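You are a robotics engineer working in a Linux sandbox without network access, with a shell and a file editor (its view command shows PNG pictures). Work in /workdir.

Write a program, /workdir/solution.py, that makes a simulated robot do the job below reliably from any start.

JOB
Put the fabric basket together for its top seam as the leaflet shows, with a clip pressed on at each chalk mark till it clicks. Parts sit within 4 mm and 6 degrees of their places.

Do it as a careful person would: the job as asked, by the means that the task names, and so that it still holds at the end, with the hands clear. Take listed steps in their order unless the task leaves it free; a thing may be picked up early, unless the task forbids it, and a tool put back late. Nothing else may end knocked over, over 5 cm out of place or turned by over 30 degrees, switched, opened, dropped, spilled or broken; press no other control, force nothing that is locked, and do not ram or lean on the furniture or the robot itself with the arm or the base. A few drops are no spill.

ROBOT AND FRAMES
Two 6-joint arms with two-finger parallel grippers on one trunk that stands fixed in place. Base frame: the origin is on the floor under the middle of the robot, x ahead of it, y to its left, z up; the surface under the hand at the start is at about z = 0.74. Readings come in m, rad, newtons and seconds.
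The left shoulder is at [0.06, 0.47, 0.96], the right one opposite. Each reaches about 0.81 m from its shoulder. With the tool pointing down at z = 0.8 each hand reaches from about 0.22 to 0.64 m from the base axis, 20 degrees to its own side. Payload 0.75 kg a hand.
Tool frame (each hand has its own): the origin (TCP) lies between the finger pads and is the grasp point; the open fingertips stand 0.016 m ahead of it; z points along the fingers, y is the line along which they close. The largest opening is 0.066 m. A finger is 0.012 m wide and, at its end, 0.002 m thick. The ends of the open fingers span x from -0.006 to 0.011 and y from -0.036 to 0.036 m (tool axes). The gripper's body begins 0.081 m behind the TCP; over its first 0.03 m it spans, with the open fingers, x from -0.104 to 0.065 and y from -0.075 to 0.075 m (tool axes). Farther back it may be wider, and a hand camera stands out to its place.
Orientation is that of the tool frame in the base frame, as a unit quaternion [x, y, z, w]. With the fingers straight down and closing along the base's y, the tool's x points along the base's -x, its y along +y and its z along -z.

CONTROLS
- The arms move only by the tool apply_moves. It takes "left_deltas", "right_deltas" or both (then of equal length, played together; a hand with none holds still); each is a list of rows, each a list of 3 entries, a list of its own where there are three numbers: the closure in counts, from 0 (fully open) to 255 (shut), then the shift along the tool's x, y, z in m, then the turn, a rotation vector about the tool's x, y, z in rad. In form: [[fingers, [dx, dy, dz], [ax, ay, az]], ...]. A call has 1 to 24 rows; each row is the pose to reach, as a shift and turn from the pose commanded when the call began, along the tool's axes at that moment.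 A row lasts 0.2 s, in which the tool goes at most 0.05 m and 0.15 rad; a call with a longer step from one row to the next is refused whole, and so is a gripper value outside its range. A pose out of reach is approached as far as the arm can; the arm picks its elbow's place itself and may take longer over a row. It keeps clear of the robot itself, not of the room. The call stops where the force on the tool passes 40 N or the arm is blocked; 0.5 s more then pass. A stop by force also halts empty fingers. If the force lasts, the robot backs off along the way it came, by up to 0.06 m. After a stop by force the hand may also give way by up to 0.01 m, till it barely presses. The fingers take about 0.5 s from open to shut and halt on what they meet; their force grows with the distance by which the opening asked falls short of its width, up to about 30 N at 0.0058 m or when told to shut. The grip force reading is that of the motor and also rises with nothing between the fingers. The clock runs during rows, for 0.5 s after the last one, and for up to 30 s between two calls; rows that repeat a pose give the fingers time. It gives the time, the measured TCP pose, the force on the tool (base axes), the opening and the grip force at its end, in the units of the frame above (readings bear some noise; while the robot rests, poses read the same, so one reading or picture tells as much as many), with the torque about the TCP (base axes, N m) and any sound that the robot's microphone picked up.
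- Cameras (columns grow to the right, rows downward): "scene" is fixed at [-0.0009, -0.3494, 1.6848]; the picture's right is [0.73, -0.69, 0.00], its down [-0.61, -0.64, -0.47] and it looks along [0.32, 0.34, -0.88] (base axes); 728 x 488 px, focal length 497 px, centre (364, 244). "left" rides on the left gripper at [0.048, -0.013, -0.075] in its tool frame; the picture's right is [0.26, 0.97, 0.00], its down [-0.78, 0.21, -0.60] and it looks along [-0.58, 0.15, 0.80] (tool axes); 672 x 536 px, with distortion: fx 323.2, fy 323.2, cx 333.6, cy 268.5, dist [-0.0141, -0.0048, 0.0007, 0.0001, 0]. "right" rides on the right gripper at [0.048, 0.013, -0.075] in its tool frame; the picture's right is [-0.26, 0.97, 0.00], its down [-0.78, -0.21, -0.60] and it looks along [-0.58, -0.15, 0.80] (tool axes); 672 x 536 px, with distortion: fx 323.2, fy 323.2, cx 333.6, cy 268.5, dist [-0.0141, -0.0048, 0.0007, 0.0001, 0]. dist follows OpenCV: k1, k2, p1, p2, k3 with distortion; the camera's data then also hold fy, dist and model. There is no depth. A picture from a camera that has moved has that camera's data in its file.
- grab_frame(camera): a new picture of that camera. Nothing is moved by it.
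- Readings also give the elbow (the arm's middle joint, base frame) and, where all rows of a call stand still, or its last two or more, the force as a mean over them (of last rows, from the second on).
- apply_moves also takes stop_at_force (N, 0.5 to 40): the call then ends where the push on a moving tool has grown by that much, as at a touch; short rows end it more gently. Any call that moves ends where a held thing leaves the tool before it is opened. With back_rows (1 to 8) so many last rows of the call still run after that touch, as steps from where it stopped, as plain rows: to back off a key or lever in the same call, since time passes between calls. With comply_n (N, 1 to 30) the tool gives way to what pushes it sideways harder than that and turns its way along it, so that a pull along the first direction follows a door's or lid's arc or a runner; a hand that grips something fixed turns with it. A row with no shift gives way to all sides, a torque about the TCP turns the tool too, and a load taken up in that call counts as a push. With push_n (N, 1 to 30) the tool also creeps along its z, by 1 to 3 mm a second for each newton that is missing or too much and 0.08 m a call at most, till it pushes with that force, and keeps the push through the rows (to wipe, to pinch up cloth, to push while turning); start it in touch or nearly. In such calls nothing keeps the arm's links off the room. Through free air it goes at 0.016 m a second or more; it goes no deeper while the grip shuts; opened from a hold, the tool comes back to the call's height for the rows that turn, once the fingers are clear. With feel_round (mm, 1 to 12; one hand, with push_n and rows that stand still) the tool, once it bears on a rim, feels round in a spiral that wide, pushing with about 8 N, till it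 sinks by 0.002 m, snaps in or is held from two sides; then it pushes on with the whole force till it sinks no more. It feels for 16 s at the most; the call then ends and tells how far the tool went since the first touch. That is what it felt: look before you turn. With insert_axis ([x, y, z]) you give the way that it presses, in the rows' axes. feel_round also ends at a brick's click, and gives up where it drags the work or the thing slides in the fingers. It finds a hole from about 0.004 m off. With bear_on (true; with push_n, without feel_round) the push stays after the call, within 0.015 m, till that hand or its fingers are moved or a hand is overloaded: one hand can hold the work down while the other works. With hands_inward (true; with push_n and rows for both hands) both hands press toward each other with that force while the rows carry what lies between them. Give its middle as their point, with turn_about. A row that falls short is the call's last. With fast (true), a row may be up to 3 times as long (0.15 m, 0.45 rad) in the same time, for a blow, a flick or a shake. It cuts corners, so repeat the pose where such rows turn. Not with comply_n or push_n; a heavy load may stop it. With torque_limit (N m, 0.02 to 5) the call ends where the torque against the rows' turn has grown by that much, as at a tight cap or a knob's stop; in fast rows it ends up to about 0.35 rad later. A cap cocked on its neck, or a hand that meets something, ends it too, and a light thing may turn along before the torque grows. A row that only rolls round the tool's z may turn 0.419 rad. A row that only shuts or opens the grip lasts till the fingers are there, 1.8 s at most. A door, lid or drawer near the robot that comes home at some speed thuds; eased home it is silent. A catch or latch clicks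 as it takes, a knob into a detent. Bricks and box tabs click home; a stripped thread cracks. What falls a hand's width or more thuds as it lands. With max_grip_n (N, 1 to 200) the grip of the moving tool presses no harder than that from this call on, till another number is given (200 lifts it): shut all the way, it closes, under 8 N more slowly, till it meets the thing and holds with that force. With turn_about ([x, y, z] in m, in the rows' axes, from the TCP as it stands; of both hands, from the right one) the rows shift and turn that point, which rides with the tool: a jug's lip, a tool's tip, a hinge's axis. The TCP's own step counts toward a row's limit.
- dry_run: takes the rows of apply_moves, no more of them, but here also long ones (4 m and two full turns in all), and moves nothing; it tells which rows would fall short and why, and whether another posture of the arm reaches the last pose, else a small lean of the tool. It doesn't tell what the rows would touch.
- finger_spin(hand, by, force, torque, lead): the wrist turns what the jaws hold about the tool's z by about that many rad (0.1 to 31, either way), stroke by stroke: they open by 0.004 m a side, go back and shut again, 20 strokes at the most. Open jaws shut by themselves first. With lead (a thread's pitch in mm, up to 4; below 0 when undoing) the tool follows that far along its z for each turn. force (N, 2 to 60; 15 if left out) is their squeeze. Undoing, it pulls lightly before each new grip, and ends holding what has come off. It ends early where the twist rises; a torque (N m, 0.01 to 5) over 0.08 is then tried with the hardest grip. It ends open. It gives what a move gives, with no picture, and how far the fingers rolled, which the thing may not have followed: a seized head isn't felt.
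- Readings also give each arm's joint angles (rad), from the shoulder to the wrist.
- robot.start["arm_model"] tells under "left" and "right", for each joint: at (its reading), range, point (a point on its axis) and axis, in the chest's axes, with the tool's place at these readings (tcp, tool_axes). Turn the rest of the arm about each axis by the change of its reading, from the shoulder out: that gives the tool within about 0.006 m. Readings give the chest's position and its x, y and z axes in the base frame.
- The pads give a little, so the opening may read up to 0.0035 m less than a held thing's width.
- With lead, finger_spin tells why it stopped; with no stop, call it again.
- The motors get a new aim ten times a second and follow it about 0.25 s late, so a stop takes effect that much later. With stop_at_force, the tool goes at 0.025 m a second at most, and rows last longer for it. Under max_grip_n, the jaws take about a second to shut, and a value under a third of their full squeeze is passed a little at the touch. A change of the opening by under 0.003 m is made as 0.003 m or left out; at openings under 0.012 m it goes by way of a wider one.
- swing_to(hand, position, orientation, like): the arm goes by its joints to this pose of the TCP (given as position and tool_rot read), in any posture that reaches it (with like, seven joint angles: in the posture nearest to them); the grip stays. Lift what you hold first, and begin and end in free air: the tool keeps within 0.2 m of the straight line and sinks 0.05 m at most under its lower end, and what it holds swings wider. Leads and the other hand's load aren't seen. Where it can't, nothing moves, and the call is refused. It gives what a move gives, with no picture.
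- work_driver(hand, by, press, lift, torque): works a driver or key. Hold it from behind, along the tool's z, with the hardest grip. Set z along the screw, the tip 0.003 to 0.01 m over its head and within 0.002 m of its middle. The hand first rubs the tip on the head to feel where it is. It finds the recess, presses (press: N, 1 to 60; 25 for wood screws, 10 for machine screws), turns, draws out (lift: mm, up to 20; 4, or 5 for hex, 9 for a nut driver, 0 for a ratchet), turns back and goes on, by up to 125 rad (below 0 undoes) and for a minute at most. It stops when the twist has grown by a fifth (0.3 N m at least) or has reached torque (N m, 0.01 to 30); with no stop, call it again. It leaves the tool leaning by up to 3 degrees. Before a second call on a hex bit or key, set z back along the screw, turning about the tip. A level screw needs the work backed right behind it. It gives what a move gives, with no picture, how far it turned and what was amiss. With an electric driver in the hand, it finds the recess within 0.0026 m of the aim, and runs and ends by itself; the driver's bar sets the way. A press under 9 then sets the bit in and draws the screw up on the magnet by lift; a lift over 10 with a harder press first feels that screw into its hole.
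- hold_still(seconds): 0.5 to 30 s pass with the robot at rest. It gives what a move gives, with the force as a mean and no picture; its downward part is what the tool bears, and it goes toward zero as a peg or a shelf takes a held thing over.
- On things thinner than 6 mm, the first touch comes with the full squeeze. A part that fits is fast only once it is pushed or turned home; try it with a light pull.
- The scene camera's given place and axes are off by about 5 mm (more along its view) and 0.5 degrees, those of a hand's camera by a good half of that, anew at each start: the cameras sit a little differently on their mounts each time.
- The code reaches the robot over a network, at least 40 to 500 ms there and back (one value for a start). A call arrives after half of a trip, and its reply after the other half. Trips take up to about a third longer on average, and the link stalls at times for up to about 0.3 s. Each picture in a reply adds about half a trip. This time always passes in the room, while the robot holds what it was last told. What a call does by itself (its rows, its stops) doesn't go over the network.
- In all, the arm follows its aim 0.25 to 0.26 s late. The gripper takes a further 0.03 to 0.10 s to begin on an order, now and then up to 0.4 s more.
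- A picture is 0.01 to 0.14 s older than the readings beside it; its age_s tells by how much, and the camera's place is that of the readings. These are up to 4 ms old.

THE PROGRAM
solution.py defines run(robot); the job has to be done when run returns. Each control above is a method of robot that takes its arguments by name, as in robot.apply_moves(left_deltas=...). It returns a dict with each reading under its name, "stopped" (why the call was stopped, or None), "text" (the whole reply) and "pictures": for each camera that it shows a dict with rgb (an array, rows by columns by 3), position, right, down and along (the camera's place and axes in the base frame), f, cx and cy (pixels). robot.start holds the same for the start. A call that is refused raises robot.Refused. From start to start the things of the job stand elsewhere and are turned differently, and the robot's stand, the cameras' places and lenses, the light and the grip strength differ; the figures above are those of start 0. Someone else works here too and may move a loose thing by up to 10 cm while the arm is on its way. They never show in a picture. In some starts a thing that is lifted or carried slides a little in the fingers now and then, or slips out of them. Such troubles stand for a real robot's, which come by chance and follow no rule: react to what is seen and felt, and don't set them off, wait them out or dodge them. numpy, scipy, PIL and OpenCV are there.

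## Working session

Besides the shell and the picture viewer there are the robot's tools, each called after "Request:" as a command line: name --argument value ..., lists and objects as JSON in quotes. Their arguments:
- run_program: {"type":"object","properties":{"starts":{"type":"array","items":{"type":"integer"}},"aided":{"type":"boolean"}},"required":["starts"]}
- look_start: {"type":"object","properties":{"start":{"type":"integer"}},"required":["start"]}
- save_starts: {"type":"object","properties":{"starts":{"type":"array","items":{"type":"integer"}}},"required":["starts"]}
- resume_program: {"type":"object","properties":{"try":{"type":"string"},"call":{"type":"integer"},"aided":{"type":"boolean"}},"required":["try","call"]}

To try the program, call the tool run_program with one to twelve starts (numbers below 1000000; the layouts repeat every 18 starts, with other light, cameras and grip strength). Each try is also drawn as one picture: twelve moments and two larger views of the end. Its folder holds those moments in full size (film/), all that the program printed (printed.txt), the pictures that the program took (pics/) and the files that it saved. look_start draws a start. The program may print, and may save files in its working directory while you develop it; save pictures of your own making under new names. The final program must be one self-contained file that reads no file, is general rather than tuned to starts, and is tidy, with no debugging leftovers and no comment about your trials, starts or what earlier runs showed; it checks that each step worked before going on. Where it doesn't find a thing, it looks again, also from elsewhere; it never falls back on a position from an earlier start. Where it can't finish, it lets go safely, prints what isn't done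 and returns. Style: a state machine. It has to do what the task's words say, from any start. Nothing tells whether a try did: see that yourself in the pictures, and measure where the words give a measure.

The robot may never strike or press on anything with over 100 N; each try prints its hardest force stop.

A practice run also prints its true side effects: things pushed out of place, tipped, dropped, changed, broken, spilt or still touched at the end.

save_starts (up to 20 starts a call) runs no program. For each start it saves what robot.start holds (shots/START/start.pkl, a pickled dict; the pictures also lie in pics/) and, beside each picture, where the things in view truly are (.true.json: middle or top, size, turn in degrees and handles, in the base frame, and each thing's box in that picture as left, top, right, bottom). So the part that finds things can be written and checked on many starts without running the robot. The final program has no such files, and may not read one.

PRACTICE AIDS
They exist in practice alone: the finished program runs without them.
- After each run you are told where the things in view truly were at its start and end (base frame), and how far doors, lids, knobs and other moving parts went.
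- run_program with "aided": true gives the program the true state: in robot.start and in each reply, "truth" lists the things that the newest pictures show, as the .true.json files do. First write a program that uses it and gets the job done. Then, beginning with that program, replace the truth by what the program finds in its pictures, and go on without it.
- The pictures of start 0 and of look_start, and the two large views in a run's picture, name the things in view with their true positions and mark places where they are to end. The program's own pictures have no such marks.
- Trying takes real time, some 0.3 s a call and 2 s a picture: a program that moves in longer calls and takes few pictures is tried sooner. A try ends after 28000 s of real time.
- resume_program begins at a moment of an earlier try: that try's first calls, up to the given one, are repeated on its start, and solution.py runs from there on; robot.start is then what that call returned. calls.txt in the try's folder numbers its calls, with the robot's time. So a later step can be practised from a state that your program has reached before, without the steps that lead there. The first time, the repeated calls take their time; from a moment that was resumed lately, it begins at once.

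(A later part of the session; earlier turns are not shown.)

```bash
s=s.replace("round(c.share, 2)) for","round(float(c.share), 2)) for")
open(p,'w').write(s)
p='src/c_models.py'; s=open(p).read()
s=s.replace("MARKS = (-63","TABLE, BOARD, RAIL, MAT, RIM = 0.74, 0.748, 0.753, 0.748, 0.1\nMARKS = (-63")
s+='''SHELL_BULK, MAT_BULK = obstacle(*WALLS), obstacle(((-260, -180, 0), (260, 180, 110)))
HAND_BULK = obstacle(((-106, -76, -230), (66, 76, 16)))
SIDE_WALL = obstacle(((-600, -700, 0), (600, -432, 800)))
'''
open(p,'w').write(s)
p='src/d_hand.py'; s=open(p).read()
s=s.replace("(-0.016, 0.08), (0.001, 0.007))","(-0.016, 0.08), (0.0005, 0.006))")
s+='''

def clearance(pose, gap, obstacles, carried=np.zeros((0, 3))):
    """How much room (m) the hand has to spare at a pose, with the points that it carries."""
    points, need = hand_points(gap)
    points, need = pose(np.vstack([points, carried])), np.r_[need, np.zeros(len(carried))]
    room = points[:, 2] - TABLE
    for model, place in obstacles:
        local = place.inv()(points)
        near = (np.abs(local - model.bounds.mean(0)) < np.ptp(model.bounds, axis=0) / 2 + 0.03).all(1)
        if near.any():
            room[near] = np.minimum(room[near], -model.depth_in(local[near]))
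    return min(0.024, (room - need).min())
'''
open(p,'w').write(s)
p='src/b_vision.py'; s=open(p).read()
s=s.replace("@ self.axes.transpose(0, 2, 1)\n","@ self.axes.transpose(0, 2, 1)\n        self.bounds = np.array([self.corners.min((0, 1)), self.corners.max((0, 1))])\n")
open(p,'w').write(s)
E
cat > src/g_job.py <<'E'


# ---------------------------------------------------------------- the job

PARKED = {'left': Pose([0.26, 0.42, 1.02], DOWN), 'right': Pose([0.28, -0.40, 1.02], DOWN)}
HALF_TURN = flat(0, 0, 0, np.pi)
FLIPS = (Pose(), HALF_TURN)
AJAR = 0.026


class Part:
    """A big thing that is searched by its colour: its model, outer size, level and the least share of a good fit."""

    def __init__(self, name, model, colour, size, level, need):
        self.name, self.model, self.colour, self.size, self.level, self.need = name, model, colour, size, level, need


SHELL_PART = Part('shell', SHELL, 'deep red', (0.19, 0.14, 0.1), TABLE, 0.72)
LINED_PART = Part('shell', LINED, 'deep red', (0.19, 0.14, 0.1), TABLE, 0.6)
BASKET_PART = Part('shell', BASKET, 'deep red', (0.19, 0.14, 0.1), TABLE, 0.6)
LINING_PART = Part('lining', LINING, 'stripes', (0.18, 0.13, 0.096), MAT, 0.72)
PAD_PART = Part('pad', PAD, 'deep red', (0.167, 0.117, 0.004), MAT, 0.75)
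RACK_PART = Part('rack', RACK, 'felt', (0.28, 0.28, 0.008), TABLE, 0.58)


def pinch(point, yaw, tilt):
    """A tool pose on an upright wall that runs along yaw; the camera is ahead and the fingers lean ahead by tilt."""
    return Pose(point, rz(yaw) @ ry(-tilt) @ rz(np.pi) @ DOWN)


def wall_grips(half_x, half_y, z, tilts):
    """Grips on the middle of a box's walls."""
    return [pinch(rz(a) @ [r, 0, 0] + [0, 0, z], a + b, rad(t)) for t in tilts
            for a, r in zip(rad([0, 180, 90, 270]), (half_x, half_x, half_y, half_y)) for b in rad([90, -90])]


def upright(pose, level=None):
    return flat(*pose.p[:2], pose.p[2] if level is None else level, pose.yaw)


class Insert:
    """The lining or the pad: its grips, its level at home, and the shell before and after it went in."""

    def __init__(self, part, grips, home, before, after):
        self.name, self.part, self.grips, self.home, self.before, self.after = part.name, part, grips, home, before, after


class Sheet:
    """A stiffener or handle: where it waits in the rack, and its wall and final level in the basket."""

    def __init__(self, name, model, length, height, slot, along, wall, level):
        self.name, self.model, self.length, self.height, self.wall, self.level = name, model, length, height, wall, level
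        self.in_rack = flat(slot / 1000, along, 0.008, np.pi / 2)
        self.home = wall.shifted(0, 0, level)
        self.corner = Pose([length / 2, 0, 0])


def inserts():
    tab_grips = [pinch([0, 0, 0.03], a, rad(t)) for t in (0, 10, -10, 20, -20, 28, -28) for a in (0, np.pi)]
    return [Insert(LINING_PART, wall_grips(0.0873, 0.0623, 0.088, (0, 12, -12, 24, -24, 35, -35)), 0.004, SHELL_PART, LINED_PART),
            Insert(PAD_PART, tab_grips, 0.007, LINED_PART, BASKET_PART)]


def sheets():
    long_walls = [flat(0, s * 0.06525, 0) for s in (1, -1)]
    short_walls = [flat(s * 0.09025, 0, 0, np.pi / 2) for s in (1, -1)]
    return ([Sheet('long stiffener', LONG_CARD, 0.154, 0.092, x, 0.062, w, 0.004) for x, w in zip(SLOTS[1:], long_walls)]
            + [Sheet('short stiffener', SHORT_CARD, 0.104, 0.058, x, -0.09, w, 0.004) for x, w in zip(SLOTS[1:], short_walls)]
            + [Sheet('handle', HANDLE, 0.104, 0.102, SLOTS[0], y, w, 0.062) for y, w in zip((-0.072, 0.072), short_walls)])


class Scene:
    """What is known of the things on the table, and what is still to be done."""

    def __init__(self):
        self.place = {'shell': flat(0.45, 0.05, TABLE), 'lining': flat(0.5, 0.38, MAT),
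                      'pad': flat(0.38, 0.38, MAT), 'rack': flat(0.44, -0.23, TABLE)}
        self.inserts, self.sheets = inserts(), sheets()
        self.seats = [flat(x / 1000, s * 0.0655, RIM - 0.019) for s in (-1, 1) for x in MARKS]
        self.fitted, self.spots, self.arms = [], [], []
        self.surveyed = self.on_bench = False

    def fittings(self, basket):
        return [(model, basket * pose) for model, pose in self.fitted]

    def waiting(self):
        return [(sheet.model, self.place['rack'] * sheet.in_rack) for sheet in self.sheets]

    def obstacles(self, arm, but=None):
        """The things that an arm has to keep clear of, without its load and the clip at the spot `but`."""
        rack, basket = self.place['rack'], self.place['shell']
        things = [(RACK, rack), (MAT_BULK, flat(0.45, 0.38, TABLE))]
        things += [(HAND_BULK, other.now) for other in self.arms if other is not arm]
        things += [thing for thing in self.waiting()[arm.load in (LONG_CARD, SHORT_CARD, HANDLE):]]
        things += [(SPOT_BULK, flat(*p[:2], TABLE)) for p in self.spots if p is not but]
        if not self.surveyed:
            return things + [(MAT_BULK, flat(0.45, y, TABLE + 0.01)) for y in (-0.3, 0.05)]
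        if arm.load is not BASKET:
            bulks = {HANDLE: HANDLE_BULK, CLIP: CLIP_BULK}
            things += [(BASKET_BULK, basket)] + [(bulks[m], pose) for m, pose in self.fittings(basket) if m in bulks]
        return things + [(SIDE_WALL, flat(*rack.p))]

    def undone(self):
        return [x.name for x in self.inserts + self.sheets] + ['clip'] * len(self.seats)


class Job:
    """The states of the job are the methods that return the name of the next state."""

    def __init__(self, robot):
        self.scene = Scene()
        self.left, self.right = self.scene.arms = [Arm(robot, side, self.scene) for side in ('left', 'right')]
        self.place = self.scene.place
        self.source = self.target = self.bench = self.failed = None
        self.setbacks = 0

    # ------------------------------------------------------------ finding and grasping

    def locate(self, arm, part, distance=0.25, swing=0, slant=25):
        """Fits a standing part where it was last seen; else searches around, also from other sides."""
        guess = upright(self.place[part.name], part.level)
        spread = (0.01, 0.01, 0.004, 0.015, 0.015, 0.06) if len(arm.sightings) > 2 else (0.02, 0.02, 0.015, 0.05, 0.05, 0.1)
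        aim, far = guess.p, distance

        def fit_from(pose):
            others = self.scene.fittings(pose) if part is BASKET_PART else []
            others += [(a.load, a.now * a.held) for a in self.scene.arms if a.load]
            return fit_outline(shot, part.model, pose, spread, (25, 12, 5), others)

        for attempt in range(8):
            shot = arm.look_at(aim * [1, 1, 0] + [0, 0, part.level + part.size[2] / 2], far, swing, slant)
            fit = fit_from(guess)
            if fit.share < part.need:
                starts = [p * flat(0, 0, 0, a) for p in search_box([shot], part.colour, part.size, part.level, aim, 0.22)
                          for a in (0, -0.15, 0.15)]
                period = np.pi / 2 if part is RACK_PART else np.pi
                starts = [flat(*p.p, guess.yaw + wrap(p.yaw - guess.yaw, period)) for p in starts]
                fit = max((fit_from(p) for p in starts), key=lambda f: f.share * (f.count > 50))
            log('  locate', part.name, attempt, f'{fit.share:.2f}', fit.count, pp(fit.pose))  #D
            draw(shot, [fit], part.name)  #D
            if fit.share >= part.need and fit.count > 50:
                guess, self.place[part.name] = upright(fit.pose, part.level), upright(fit.pose)
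                if far == distance and np.linalg.norm((guess.p - aim)[:2]) < 0.04:
                    return shot, fit.pose
                aim, far = guess.p, distance
            else:
                swing += (50, -100)[attempt % 2]
                aim, far = guess.p + 0.08 * (attempt > 1) * rz(2.1 * attempt)[0], 0.38
        raise Setback(f'the {part.name} is not found')

    def calibrate(self, arm, part, views):
        """Learns the arm's joint offsets from several views of one part."""
        name = len(arm.sightings)
        for distance, swing, slant in views:
            before = self.place[part.name]
            shot, pose = self.locate(arm, part, distance, swing, slant)
            if pose.apart(before)[0] > (0.012 if len(arm.sightings) > 2 else 0.035):
                name = len(arm.sightings)
            pose = arm.learn(shot, pose, part.level, part.size[2], name)
            self.place[part.name] = upright(pose, part.level)
            log('  learn', pp(pose), np.degrees(arm.offset))  #D

    def grasp(self, arm, model, pose, hold, thickness, rise=0.03):
        """Closes the open hand on a part and checks the opening."""
        arm.arrive(pose * hold, rise=rise)
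        self.source = arm.goal
        arm.fingers(0)
        arm.load, arm.held = model, arm.now.inv() * pose
        log('  grasp', pv(hold), pv(arm.held * hold), arm.gap)  #D
        if not max(0.0006, thickness - 0.0035) < arm.gap < thickness + 0.002:
            arm.fingers(0.035)
            raise Setback('the grip has missed')

    def pick_up(self, arm, part, pose, hold, thickness):
        """Goes over a big part, looks whether it still stands there and lifts it."""
        arm.fingers(0.036)
        arm.travel(arm.raised(pose * hold, (pose * hold).p[2] + 0.055))
        shot = arm.look()
        fit = fit_outline(shot, part.model, pose, (0.003, 0.003, 0.002, 0.008, 0.008, 0.02), (12, 5), pivot=hold.p)
        log('  before', f'{fit.share:.2f}', fit.count, pv(pose.inv() * fit.pose))  #D
        draw(shot, [fit], 'before')  #D
        if fit.share < 0.5:
            raise Setback(f'the {part.name} is no longer there')
        self.grasp(arm, part.model, upright(fit.pose).shifted(fit.pose(hold.p) - upright(fit.pose)(hold.p)), hold, thickness)
        arm.rise(0.03)

    def in_hand(self, arm, shot, play=(0.002, 0.002, 0.03), others=()):
        """Fits the held part. play: how far it may have slid along and across the pads, and turned between them."""
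        spread = np.array([play[0], play[1], play[0], 0.008, play[2], 0.008])
        axes = (arm.held.R.T ** 2)
        fit = fit_outline(shot, arm.load, arm.now * arm.held, np.r_[axes @ spread[:3], axes @ spread[3:]], (14, 6), others,
                          pivot=arm.held.inv().p)
        log('  in hand', f'{fit.share:.2f}', fit.count, pv((arm.now * arm.held).inv() * fit.pose))  #D
        return fit

    def basket_in(self, shot, arm, part=BASKET_PART):
        """Refits the basket in a picture from close above it."""
        before = self.place['shell']
        others = self.scene.fittings(before) + [(arm.load, arm.now * arm.held)] * (arm.load is not None)
        fit = fit_outline(shot, part.model, upright(before), (0.004, 0.004, 0.002, 0.008, 0.008, 0.02), (10, 5), others)
        log('  basket', f'{fit.share:.2f}', fit.count, pv(before.inv() * fit.pose))  #D
        if fit.share < 0.5 or fit.count < 25:
            draw(shot, [fit], 'lost')  #D
            raise Setback('the basket is not where it was')
        self.place['shell'] = fit.pose
        return fit

    def let_sink(self, arm):
        """Lets go of a part that slides home by itself, and feels that it has left the fingers."""
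        load, held = arm.load, arm.held
        arm.fingers(AJAR)
        arm.fingers(0)
        if arm.gap > 0.0006:
            arm.load, arm.held = load, held
            raise Blocked('it does not sink in')
        arm.fingers(AJAR)

    def withdraw(self, arm):
        arm.rise(0.05, 0.015)
        arm.fingers(OPEN)

    def park(self, arm):
        if arm.goal.apart(PARKED[arm.side])[0] > 0.02:
            arm.travel(PARKED[arm.side])

    def next_step(self):
        self.setbacks, scene = 0, self.scene
        if scene.inserts:
            return 'take_insert'
        if not scene.on_bench:
            return 'choose_bench'
        return 'take_sheet' if scene.sheets else 'take_clip' if scene.seats else 'finish'

    # ------------------------------------------------------------ states: lining and pad

    def survey(self):
        self.calibrate(self.right, RACK_PART, ((0.33, -30, 25), (0.3, 50, 30), (0.3, -90, 25), (0.26, -10, 45)))
        self.park(self.right)
        self.calibrate(self.left, SHELL_PART, ((0.3, 0, 30), (0.27, 60, 25), (0.27, -50, 25), (0.24, 20, 45)))
        self.scene.surveyed = True
        return self.next_step()

    def take_insert(self):
        arm, insert, shell = self.left, self.scene.inserts[0], self.place['shell']
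        self.park(self.right)
        arm.fingers(OPEN)
        pose = upright(self.locate(arm, insert.part, 0.24)[1])

        def merit(option):
            start, end = pose * option[0], shell * option[1] * option[0]
            room = arm.leeway(start, start.shifted(0, 0, 0.06), end, end.shifted(0, 0, 0.125))
            return min(room, 0.2) - 0.003 * slope(start) + 0.2 * end.p[1] - 10 * (room < 0)

        hold, self.target = max(((h, f) for h in insert.grips for f in FLIPS), key=merit)
        self.pick_up(arm, insert.part, pose, hold, 0.0025 if insert.part is LINING_PART else 0.004)
        return 'put_insert'

    def watch_insert(self, insert):
        """The right hand's camera sees how the part in the left hand really hangs over the shell."""
        arm, shell = self.left, self.place['shell']
        carried = arm.now * arm.held
        shot, seen = self.locate(self.right, insert.before, 0.36, -10, 55)
        fits = [fit_outline(shot, arm.load, guess, (0.004, 0.004, 0.003, 0.02, 0.02, 0.02), (16, 6), [(insert.before.model, seen)],
                            pivot=arm.held.inv().p) for guess in (seen * shell.inv() * carried, carried)]
        fit = max(fits, key=lambda f: f.count)
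        relative = upright(seen).inv() * fit.pose
        log('  watch', f'{fit.share:.2f}', fit.count, pv((shell.inv() * carried).inv() * relative), pv(relative))  #D
        draw(shot, [fit], 'watch')  #D
        self.place['shell'] = shell
        return relative

    def put_insert(self):
        arm, insert = self.left, self.scene.inserts[0]

        def tool(height):
            return (self.place['shell'] * self.target).shifted(0, 0, height) * arm.held.inv()

        arm.travel(tool(0.125), 0.025)
        arm.arrive(tool(0.108), arm.held.p)
        self.watch_insert(insert)
        arm.sink(tool(0.087))
        walls = [(SHELL_BULK, self.place['shell'])]
        release = next(z for z in np.arange(insert.home + 0.004, 0.1, 0.001) if clearance(tool(z), AJAR, walls) > 0.003)
        arm.sink(tool(release), step=0.005, stop_at_force=14)
        if insert.part is LINING_PART:
            self.let_sink(arm)
        arm.fingers(AJAR)
        arm.line(arm.raised(arm.goal, TABLE + 0.15), step=0.015)
        arm.fingers(OPEN)
        return 'check_insert'

    def check_insert(self):
        insert = self.scene.inserts[0]
        shot, shell = self.locate(self.left, insert.after, 0.24, slant=15)
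        home = shell.shifted(0, 0, insert.home)
        fit = fit_outline(shot, insert.part.model, home, (0.002, 0.002, 0.005, 0.03, 0.03, 0.02), (10, 5), [(insert.before.model, shell)])
        log('  check', f'{fit.share:.2f}', fit.count, pv(home.inv() * fit.pose))  #D
        draw(shot, [fit], 'check')  #D
        self.scene.inserts.pop(0)
        return self.next_step()

    # ------------------------------------------------------------ states: the basket goes beside the rack

    def choose_bench(self):
        arm, rack = self.right, self.place['rack']
        self.park(self.left)
        arm.fingers(OPEN)
        self.see_clips(rack([-0.03, -0.2, 0.02]), 0.3, 0)
        xs = np.arange(max(0.42, rack.p[0] - 0.07), 0.515, 0.005)
        benches = [flat(x, rack.p[1] - 0.262, TABLE) for x in xs]

        def in_way(bench):
            return [p for p in self.scene.spots if (np.abs(bench.inv()(p)[:2]) < [0.125, 0.097]).all()]

        self.bench = min(benches, key=lambda b: len(in_way(b)) + abs(b.p[0] - 0.46))
        blocking = in_way(self.bench)
        log('  bench', pp(self.bench), np.array(blocking) * 1000)  #D
        self.scene.spots.sort(key=lambda p: not any(p is b for b in blocking))
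        return 'take_clip' if blocking else 'take_basket'

    def take_basket(self):
        arm = self.right
        arm.fingers(OPEN)
        basket = upright(self.locate(arm, BASKET_PART, 0.25, slant=40)[1])
        wall = [(SIDE_WALL, flat(*self.place['rack'].p))]

        def merit(option):
            start, end = basket * option[0], self.bench * option[1] * option[0]
            room = arm.leeway(start, start.shifted(0, 0, 0.06), end, end.shifted(0, 0, 0.135))
            return min(room, 0.2) - 0.003 * slope(start) - 10 * (room < 0 or clearance(end, 0.04, wall) < 0.01)

        grips = wall_grips(0.0905, 0.0655, 0.09, (0, 12, -12, 20, -20, 28, -28, 35, -35, 42, -42))
        hold, self.target = max(((h, f) for h in grips for f in FLIPS), key=merit)
        self.pick_up(arm, BASKET_PART, basket, hold, 0.009)
        return 'put_basket'

    def put_basket(self):
        arm, target = self.right, self.bench * self.target
        arm.travel(target.shifted(0, 0, 0.03) * arm.held.inv(), 0.025)
        shot = arm.look()
        fit = self.in_hand(arm, shot, (0.003, 0.002, 0.05))
        draw(shot, [fit], 'held')  #D
        if fit.share > 0.6:
            arm.held = arm.now.inv() * fit.pose
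        arm.line(target.shifted(0, 0, -0.002) * arm.held.inv(), step=0.004)
        arm.fingers(0.036)
        self.withdraw(arm)
        self.place['shell'] = upright(target, TABLE) * (HALF_TURN if target.R[0, 0] < 0 else Pose())
        self.scene.on_bench = True
        self.calibrate(arm, BASKET_PART, ((0.24, 0, 25), (0.22, 80, 25), (0.22, -80, 25)))
        return self.next_step()

    # ------------------------------------------------------------ states: stiffeners and handles

    def sheet_plan(self, sheet, pose):
        """A grip from which the camera sees the sheet's leading corner, and the way round in the wall to go with it."""
        arm, options = self.right, []
        obstacles = [(SIDE_WALL, flat(*self.place['rack'].p))]
        for tilt in (0, 10, 20, 28, 35):
            lead = 0.036 + 0.0028 * tilt * (sheet.height + 0.085) / 0.177
            along = -0.004 if sheet.model is HANDLE else max(sheet.length / 2 - lead, 0.02 - sheet.length / 2)
            hold = pinch([along, 0, sheet.height - 0.003], 0, rad(tilt))
            for start in (pose, pose * HALF_TURN):
                for wall in (sheet.wall, sheet.wall * HALF_TURN):
                    end = self.place['shell'] * wall * Pose([0, 0, RIM]) * hold
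                    room = arm.leeway(start * hold, (start * hold).shifted(0, 0, 0.035), end, end.shifted(0, 0, 0.03))
                    if room > -0.04 and clearance(end, AJAR, obstacles) > 0:
                        options.append((min(room, 0.25) - 0.004 * tilt, start, hold, wall))
        if not options:
            raise Blocked(f'the {sheet.name} is out of reach')
        return max(options, key=lambda option: option[0])[1:]

    def take_sheet(self):
        arm, sheet = self.right, self.scene.sheets[0]
        arm.fingers(OPEN)
        if self.setbacks:
            self.locate(arm, RACK_PART, 0.3)
        shot = arm.look_at((self.place['rack'] * sheet.in_rack)([0, 0, 0.6 * sheet.height]), 0.23, 20 * (self.setbacks % 3), 35)
        rack = fit_outline(shot, RACK, self.place['rack'], (0.004, 0.004, 0.002, 0.006, 0.006, 0.02), (12, 5), self.scene.waiting())
        log('  rack', f'{rack.share:.2f}', rack.count, pv(self.place['rack'].inv() * rack.pose))  #D
        self.place['rack'] = upright(rack.pose, TABLE)
        slot = rack.pose * sheet.in_rack
        fit = fit_outline(shot, sheet.model, slot, (0.006, 0.001, 0.001, 0.03, 0.005, 0.006), (16, 6),
                          self.scene.waiting()[1:] + [(RACK, rack.pose)], pivot=(0, 0, 0.01))
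        log('  sheet', f'{fit.share:.2f}', fit.count, pv(slot.inv() * fit.pose))  #D
        draw(shot, [rack, fit], 'sheet')  #D
        if rack.share < 0.45 or fit.share < 0.45:
            raise Setback(f'the {sheet.name} is not in its slot')
        pose, hold, self.target = self.sheet_plan(sheet, upright(slot * Pose(slot.inv()(fit.pose([0, 0, 0.01])) * [1, 0.5, 0])))
        arm.fingers(0.03)
        arm.travel(arm.raised(pose * hold, (pose * hold).p[2] + 0.04))
        self.grasp(arm, sheet.model, pose, hold, 0.002)
        got = arm.held.inv()
        arm.held = Pose(got.p * [1, 0, 1], ry(turn_of(got.R @ hold.R.T)[1]) @ hold.R).inv()
        arm.rise(0.035, 0.006)
        log('      lifted', (arm.now.p - arm.goal.p) * 1000, arm.force)  #D
        return 'put_sheet'

    def put_sheet(self):
        arm, sheet = self.right, self.scene.sheets[0]
        tilt = np.degrees(0.009 / sheet.length)
        aside, twist = ((0, 0), (0, 0), (0.7, 0), (-0.7, 0), (0, 0.6), (0, -0.6))[self.setbacks % 6]

        def tool(back, height, tilt, out=0.0):
            wall = self.place['shell'] * self.target
            corner = Pose([sheet.length / 2 - back, aside / 1000 + out, RIM + height], rz(rad(twist)) @ ry(rad(tilt)))
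            return wall * corner * sheet.corner.inv() * arm.held.inv()

        def misses():
            shot = arm.look()
            basket = self.basket_in(shot, arm)
            fit = self.in_hand(arm, shot, (0.001, 0.0003, 0.015), [(BASKET, basket.pose)])  #D
            draw(shot, [fit, basket], 'over')  #D
            ends = ((basket.pose * self.target).inv() * arm.now * arm.held)([[x, 0, 0] for x in (sheet.length / 2, -sheet.length / 2)])
            log('   ends', (ends - [[sheet.length / 2, 0, RIM], [-sheet.length / 2, 0, RIM]]).ravel() * 1000, arm.force)  #D
            return ends[:, 1] - aside / 1000 + [0, sheet.length * rad(twist)]

        if self.setbacks:
            arm.travel(tool(0.003, 0.06, tilt))
            self.basket_in(arm.look(), arm)
        outward = np.sign(self.target.R[:, 1] @ self.target.p)
        out = next(d for d in (0.035 * outward, 0.025 * outward, -0.03 * outward)
                   if arm.leeway(tool(0.003, 0.025, tilt, d)) > 0 and arm.room(tool(0.003, 0.025, tilt, d), self.scene.obstacles(arm)) > 0)
        arm.travel(tool(0.003, 0.025, tilt, out), 0.03)
        shot = arm.look()
        basket = self.basket_in(shot, arm)
        fit = self.in_hand(arm, shot, (0.002, 0.0004, 0.025), [(BASKET, basket.pose)])
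        draw(shot, [fit, basket], 'held')  #D
        if fit.share > 0.5:
            arm.held = arm.now.inv() * fit.pose
        for _ in range(5):
            across = np.diag([0.3, 1, 0.3]) @ (self.place['shell'] * self.target).R.T
            arm.arrive(tool(0.003, 0.003, tilt), (arm.held * sheet.corner).p, 0.0004, across, 0.018, 4)
            if (np.abs(misses()) < [0.0005, 0.001]).all():
                break
        arm.sink(arm.goal.shifted(0, 0, -0.0075), step=0.0015)
        misses()
        arm.sink(tool(0.0005, -0.005, tilt), tool(0.0005, -0.016, tilt))
        misses()  #D
        lowest = RIM - sheet.level - 0.002
        walls = [(SHELL_BULK, self.place['shell'])]
        depth = next(d for d in np.arange(lowest, 0, -0.001) if clearance(tool(0, -d, 0), AJAR, walls) > 0.003)
        arm.sink(tool(0, -min(depth, 0.024), 0), tool(0, -depth, 0), step=0.004)
        if sheet.model is not HANDLE:
            self.let_sink(arm)
        arm.fingers(AJAR)
        self.withdraw(arm)
        return 'check_sheet'

    def check_sheet(self):
        arm, sheet = self.right, self.scene.sheets[0]
        if sheet.model is HANDLE:
            basket = self.place['shell']
            home = basket * sheet.home
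            shot = arm.look_at(home([0, 0, 0.05]), 0.22, 0, 45)
            basket = self.basket_in(shot, arm).pose
            home = basket * sheet.home
            fit = fit_outline(shot, HANDLE, home, (0.002, 0.0005, 0.004, 0.03, 0.05, 0.005), (14, 6), [(BASKET, basket)], pivot=(0, 0, 0.03))
            log('  check', f'{fit.share:.2f}', fit.count, pv(home.inv() * fit.pose))  #D
            draw(shot, [fit], 'check')  #D
        tell('stiff', 'handle', 'shell')  #D
        self.scene.fitted.append((sheet.model, sheet.home))
        self.scene.sheets.pop(0)
        return self.next_step()

    # ------------------------------------------------------------ states: clips

    def see_clips(self, point, distance, swing):
        """Looks at a part of the table and notes the loose clips there."""
        scene, shot = self.scene, self.right.look_at(point, distance, swing, 15)
        fast = np.array([pose(CLIP_MIDDLE) for model, pose in scene.fittings(self.place['shell']) if model is CLIP] + [[0, 0, 0]])
        for spot in green_spots(shot):
            x, y, _ = self.place['rack'].inv()(spot)
            on_rim = np.linalg.norm(np.cross(fast - shot.camera.p, unit(spot - shot.camera.p)), axis=1).min() < 0.022
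            if -0.25 < x < 0.17 and -0.43 < y < 0.4 and not on_rim and shot.sample(shot.free, shot.project(spot[None]))[0]:
                if all(np.linalg.norm(spot - p) > 0.018 for p in scene.spots):
                    scene.spots.append(spot)
        log('  spots', np.round(np.array(scene.spots).reshape(-1, 3)[:, :2] * 1000).tolist())  #D
        draw(shot, [], 'spots')  #D

    def find_clips(self):
        scene, rack = self.scene, self.place['rack']
        self.right.fingers(OPEN)
        self.locate(self.right, RACK_PART, 0.3)
        scene.spots.clear()
        for x, y in ((-0.07, 0.13), (-0.07, -0.1), (-0.1, -0.3), (0.06, 0.2), (0.06, -0.05), (0.0, -0.27)):
            self.see_clips(rack([x, y, 0.02]), 0.28, 40 * (self.setbacks % 3))
            if len(scene.spots) >= len(scene.seats):
                break
        if not scene.spots:
            raise Setback('no loose clip is found')
        scene.spots.sort(key=lambda p: np.linalg.norm(p - self.place['shell'].p))
        return 'take_clip' if scene.on_bench else 'choose_bench'

    def can_grip(self, tool, obstacles):
        arm = self.right
        return (abs(tool.R[2, 1]) < 0.2 and slope(tool) < 56 and arm.leeway(tool, tool.shifted(0, 0, 0.03)) > 0.03
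                and clearance(tool, AJAR, obstacles) > 0)

    def seat_for(self, hold, obstacles):
        """The next seat, the way round that suits a grip best; none for a grip that can't press the clip on."""
        if abs(hold.R[1, 1]) < 0.9 or slope(hold) > 28 or not self.scene.on_bench:
            return None
        seats = [self.scene.seats[0] * flip for flip in FLIPS]
        tools = [self.place['shell'] * seat * hold for seat in seats]
        merits = [min(self.right.leeway(tool, tool.shifted(0, 0, 0.045)) / 10, clearance(tool, AJAR, obstacles) + 0.003) for tool in tools]
        return seats[np.argmax(merits)] if max(merits) > 0 else None

    def free_places(self, near):
        """Places on the table and the rack where a clip can be put down, the best first."""
        rack, basket = self.place['rack'], self.place['shell']
        table = [(x, y, 0) for x in np.arange(-0.15, 0.06, 0.025) for y in (0.185, 0.21, -0.185, -0.22, -0.26, -0.3)]
        lanes = [(x, y, 0.008) for x in (-0.078, -0.02) for y in np.arange(-0.1, 0.11, 0.025)]
        places = [p for p in rack(table + lanes) if all(np.linalg.norm((p - q)[:2]) > 0.04 for q in self.scene.spots if q is not near)
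                  and all((np.abs(b.inv()(p)[:2]) > [0.13, 0.105]).any() for b in (basket, self.bench))]
        return sorted(places, key=lambda p: np.linalg.norm((p - near)[:2]) + 20 * (p[2] - TABLE) + 3 * max(0, rack.p[0] - 0.12 - p[0]))

    def rest_for(self, hold, attitude, obstacles, near):
        """A pose in which a clip in this grip can be put down, and from which it can be taken on."""
        turns = [ATTITUDES[attitude] * flip for flip in FLIPS]
        turns = [t for t in turns if abs((t * hold).R[2, 1]) < 0.2 and slope(t * hold) < 56]
        onward = [g for g in CLIP_GRIPS if round(slope(g)) == (0 if attitude == 'upright' else 45)
                  and (attitude != 'upright' or abs(g.R[1, 1]) > 0.9)]
        for place in self.free_places(near)[:25] if turns else ():
            poses = [flat(*place, yaw) * t for yaw in rad(np.arange(0, 360, 15)) for t in turns]
            for pose in sorted(poses, key=lambda p: -self.right.leeway(p * hold))[:10]:
                if self.can_grip(pose * hold, obstacles) and any(self.can_grip(pose * g, obstacles) for g in onward):
                    return pose
        return None

    def take_clip(self):
        arm, scene, rack = self.right, self.scene, self.place['rack']
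        if not scene.spots or (scene.on_bench and len(scene.seats) == 8 and not self.source is None and self.failed != 'found'):
            self.failed = 'found'
            return 'find_clips'
        spot = scene.spots[0]
        scene.spots.append(scene.spots.pop(0))
        arm.fingers(OPEN)
        shots = [arm.look_at(spot, 0.15, swing + 30 * (self.setbacks % 3), 45) for swing in (-40, 40)]
        hiding = [(RACK, rack), (BASKET_BULK, self.place['shell'])]
        clip = match_clip(shots, spot, rack, hiding)
        for shot in shots: draw(shot, [], 'clip')  #D
        log('  clip', clip.attitude, pp(clip.base), f'{clip.share:.2f}')  #D
        if clip.share < 0.6:
            scene.spots.pop()
            raise Setback('there is no clip at this spot')
        spot[:2] = clip.middle[:2]
        obstacles = scene.obstacles(arm, spot)
        grips = [g for g in CLIP_GRIPS if self.can_grip(clip.pose * g, obstacles)]
        grips.sort(key=lambda g: max(slope(clip.pose * g), slope(g) - 7) + 100 * max(0, 0.15 - arm.leeway(clip.pose * g)))
        hold = next((g for g in grips if slope(g) < 21 and self.seat_for(g, obstacles)), None)
        for attitude in ('upright', 'on its side', 'on a leg'):
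            hold = hold or next((g for g in grips if self.rest_for(g, attitude, obstacles, spot)), None)
        if hold is None:
            raise Setback('there is no room to take this clip')
        log('  grip', len(grips), pv(hold), round(slope(clip.pose * hold)), round(slope(hold)))  #D
        arm.fingers(AJAR)
        arm.travel((clip.pose * hold).shifted(0, 0, 0.028))
        shot = arm.look()
        clip = refine_clip(shot, clip, hiding, 0.006, 0)
        log('  before', pp(clip.base), f'{clip.share:.2f}')  #D
        draw(shot, [], 'before')  #D
        if clip.share < 0.55:
            raise Setback('the clip is no longer there')
        self.grasp(arm, CLIP, clip.pose, hold, 0.014, 0.022) if False else self.grasp_clip(clip, hold)
        scene.spots.pop()
        arm.rise(0.028, 0.006)
        return 'carry_clip'

    def grasp_clip(self, clip, hold):
        width = 0.014 if abs(hold.R[0, 1]) > 0.9 else 0.012 if slope(hold) < 21 else 0.016
        self.grasp(self.right, CLIP, clip.pose, hold, width, 0.022)
        self.right.held = hold.inv()

    def see_held_clip(self, shot):
        arm = self.right
        fit = held_clip(shot, arm.now, arm.held)
        log('  in hand', f'{fit.share:.2f}', fit.count, pv((arm.now * arm.held).inv() * fit.pose))  #D
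        if fit.share < 0.5:
            draw(shot, [fit], 'lost')  #D
            raise Setback('the clip does not sit in the hand as it should')
        arm.held = arm.now.inv() * fit.pose
        return fit

    def carry_clip(self):
        arm, obstacles = self.right, self.scene.obstacles(self.right)
        shot = arm.look()
        fit = self.see_held_clip(shot)
        draw(shot, [fit], 'held')  #D
        hold = arm.held.inv()
        self.target = self.seat_for(hold, obstacles)
        if self.target:
            return 'press_clip'
        for attitude in ('upright', 'on its side', 'on a leg'):
            self.target = self.target or self.rest_for(hold, attitude, obstacles, arm.now.p)
        if not self.target:
            raise Setback('there is no room to put this clip down')
        return 'rest_clip'

    def rest_clip(self):
        arm = self.right
        log('  rest', pp(self.target), round(slope(self.target * arm.held.inv())))  #D
        arm.travel(self.target.shifted(0, 0, 0.025) * arm.held.inv())
        shot = arm.look()
        fit = self.see_held_clip(shot)
        draw(shot, [fit], 'held')  #D
        arm.arrive(self.target.shifted(0, 0, 0.005) * arm.held.inv(), arm.held.p, 0.0015)
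        arm.line(self.target.shifted(0, 0, -0.0005) * arm.held.inv(), step=0.0015)
        log('      down', (arm.now.p - arm.goal.p) * 1000, arm.force)  #D
        arm.fingers(0.032)
        arm.rise(0.035, 0.006)
        self.scene.spots.insert(0, np.r_[self.target(CLIP_MIDDLE)[:2], TABLE + 0.021])
        return 'take_clip' if self.scene.on_bench else 'choose_bench'

    def press_clip(self):
        arm, scene = self.right, self.scene

        def tool(height):
            return (self.place['shell'] * self.target).shifted(0, 0, height) * arm.held.inv()

        arm.travel(tool(0.043))
        for _ in range(5):
            shot = arm.look()
            fit = self.see_held_clip(shot)
            basket = self.basket_in(shot, arm)
            draw(shot, [fit, basket], 'over')  #D
            miss = (self.place['shell'] * self.target).inv() * arm.now * arm.held
            log('   miss', pv(miss))  #D
            if (np.abs(miss.p - [0, 0, 0.023]) < [0.0013, 0.001, 0.003]).all() and miss.apart(Pose())[1] < 0.04:
                break
            arm.arrive(tool(0.023), arm.held.p, 0.0008)
        else:
            raise Setback('the clip does not come over its mark')
        arm.sink(tool(0.012), step=0.003)
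        arm.line(tool(-0.001), step=0.003)
        log('      down', (arm.now.p - arm.goal.p) * 1000, arm.force)  #D
        for force in (14, 21, 27):
            arm.press(0.6 * force, 0.85 * force, force, force)
            log('      press', force, (arm.now.p - arm.goal.p) * 1000, arm.force, arm.heard)  #D
            if 'snap' in arm.heard:
                break
        else:
            arm.press(15, 5, 0)
            raise Setback('the clip has not clicked')
        scene.fitted.append((CLIP, scene.seats.pop(0)))
        arm.press(0.5 * force, 0.2 * force, 0)
        arm.fingers(AJAR)
        arm.rise(0.035)
        return self.next_step()

    # ------------------------------------------------------------ states: setbacks and the end

    def recover(self):
        """Backs off, then tries the failed step again, from its pick if the part has been lost."""
        for arm in self.scene.arms:
            if not arm.holding:
                arm.fingers(max(AJAR, arm.gap))
            if arm.goal.p[2] < 1.0:
                arm.rise(0.03)
        if self.failed in LOST and not any(arm.holding for arm in self.scene.arms):
            return LOST[self.failed]
        return self.failed

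    def finish(self):
        for arm in self.scene.arms:
            arm.fingers(OPEN)
            self.park(arm)
        tell('clip', 'shell')  #D
        return None

    def give_up(self):
        print('Not done:', ', '.join(self.scene.undone()))
        return None


LOST = {'put_insert': 'take_insert', 'put_basket': 'take_basket', 'put_sheet': 'take_sheet',
        'carry_clip': 'find_clips', 'rest_clip': 'find_clips', 'press_clip': 'find_clips'}


def run(robot):
    job, state = dev_job(robot)  #D
    while state:
        checkpoint(job, state)  #D
        try:
            state = getattr(job, state)()
        except (Setback, robot.Refused) as trouble:
            print(f'Setback in {state}: {trouble}')
            log(f'SETBACK in {state}: {trouble}')  #D
            job.setbacks += 1
            if state != 'recover':
                job.failed = state
            state = 'recover' if job.setbacks < 4 else 'give_up'
E
python3 - <<'E'
p='/workdir/src/g_job.py'; s=open(p).read()
s=s.replace("""        if not scene.spots or (scene.on_bench and len(scene.seats) == 8 and not self.source is None and self.failed != 'found'):
            self.failed = 'found'
""","""        if not scene.spots:
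""")
s=s.replace("        self.grasp(arm, CLIP, clip.pose, hold, 0.014, 0.022) if False else self.grasp_clip(clip, hold)\n","""        width = 0.014 if abs(hold.R[0, 1]) > 0.9 else 0.012 if slope(hold) < 21 else 0.016
        self.grasp(arm, CLIP, clip.pose, hold, width, 0.022)
        arm.held = hold.inv()
""")
a=s.index("    def grasp_clip("); b=s.index("    def see_held_clip(")
s=s[:a]+s[b:]
s=s.replace("""        self.scene.sheets.pop(0)
        return self.next_step()""","""        self.scene.sheets.pop(0)
        self.scene.spots.clear()
        return self.next_step()""")
s=s.replace("things += [thing for thing in self.waiting()[arm.load in (LONG_CARD, SHORT_CARD, HANDLE):]]","things += self.waiting()[arm.load in (LONG_CARD, SHORT_CARD, HANDLE):]")
s=s.replace("things = [(RACK, rack), (MAT_BULK, flat(0.45, 0.38, TABLE))]","things = [(RACK, rack), (MAT_BULK, flat(0.45, 0.38, TABLE))]\n        if self.sheets:\n            things.append((STREWN_BULK, rack))")
open(p,'w').write(s)
p='/workdir/src/c_models.py'; s=open(p).read()
s+="STREWN_BULK = obstacle(((-200, -190, 0), (0, 230, 46)))\n"
s=s.replace("def handle_model(ro=52, ri=32, zo=52, zi=53):","def handle_model(ro=52, ri=32, zo=50.5, zi=53):")
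open(p,'w').write(s)
p='/workdir/dev/xlib.py'; s=open(p).read()
s=s.replace("""            t = r.get('text', '')
            if r.get('stopped') or 'sound' in t.lower(): log('   ##', r.get('stopped'), [l for l in t.split('\\n') if 'sound' in l.lower()])""","""            if r.get('stopped') or r.get('heard'): log('   ##', r.get('stopped'), r.get('heard'))""")
s=s.replace("""def freeze(x):
""","""def freeze(x):
    if isinstance(x, Scene) and DEV.get('in_scene'): return ('@s',)
""").replace("""    if x[0] == '@r': return DEV['robot']
""","""    if x[0] == '@r': return DEV['robot']
    if x[0] == '@s': return None
""").replace("""    pickle.dump((freeze(job), state), open(""","""    DEV['in_scene'] = True; sc = freeze({k: v for k, v in job.scene.__dict__.items() if k != 'arms'})
    pickle.dump(((freeze(job), sc), state), open(""").replace("job = thaw(j)\n","""job = thaw(j[0])
    job.scene = object.__new__(Scene); job.scene.__dict__.update(thaw(j[1])); job.scene.arms = [job.left, job.right]; job.left.scene = job.right.scene = job.scene; job.place = job.scene.place
""").replace("k not in ('reply', 'debug')","k not in ('reply', 'debug')")
open(p,'w').write(s)
E
grep -n "handle_model" src/c_models.py; python3 dev/mk.py
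```

```text
63:def handle_model(ro=52, ri=32, zo=50.5, zi=53):
84:RACK, CLIP, HANDLE = rack_model(), clip_model(), handle_model()
1787 lines
```

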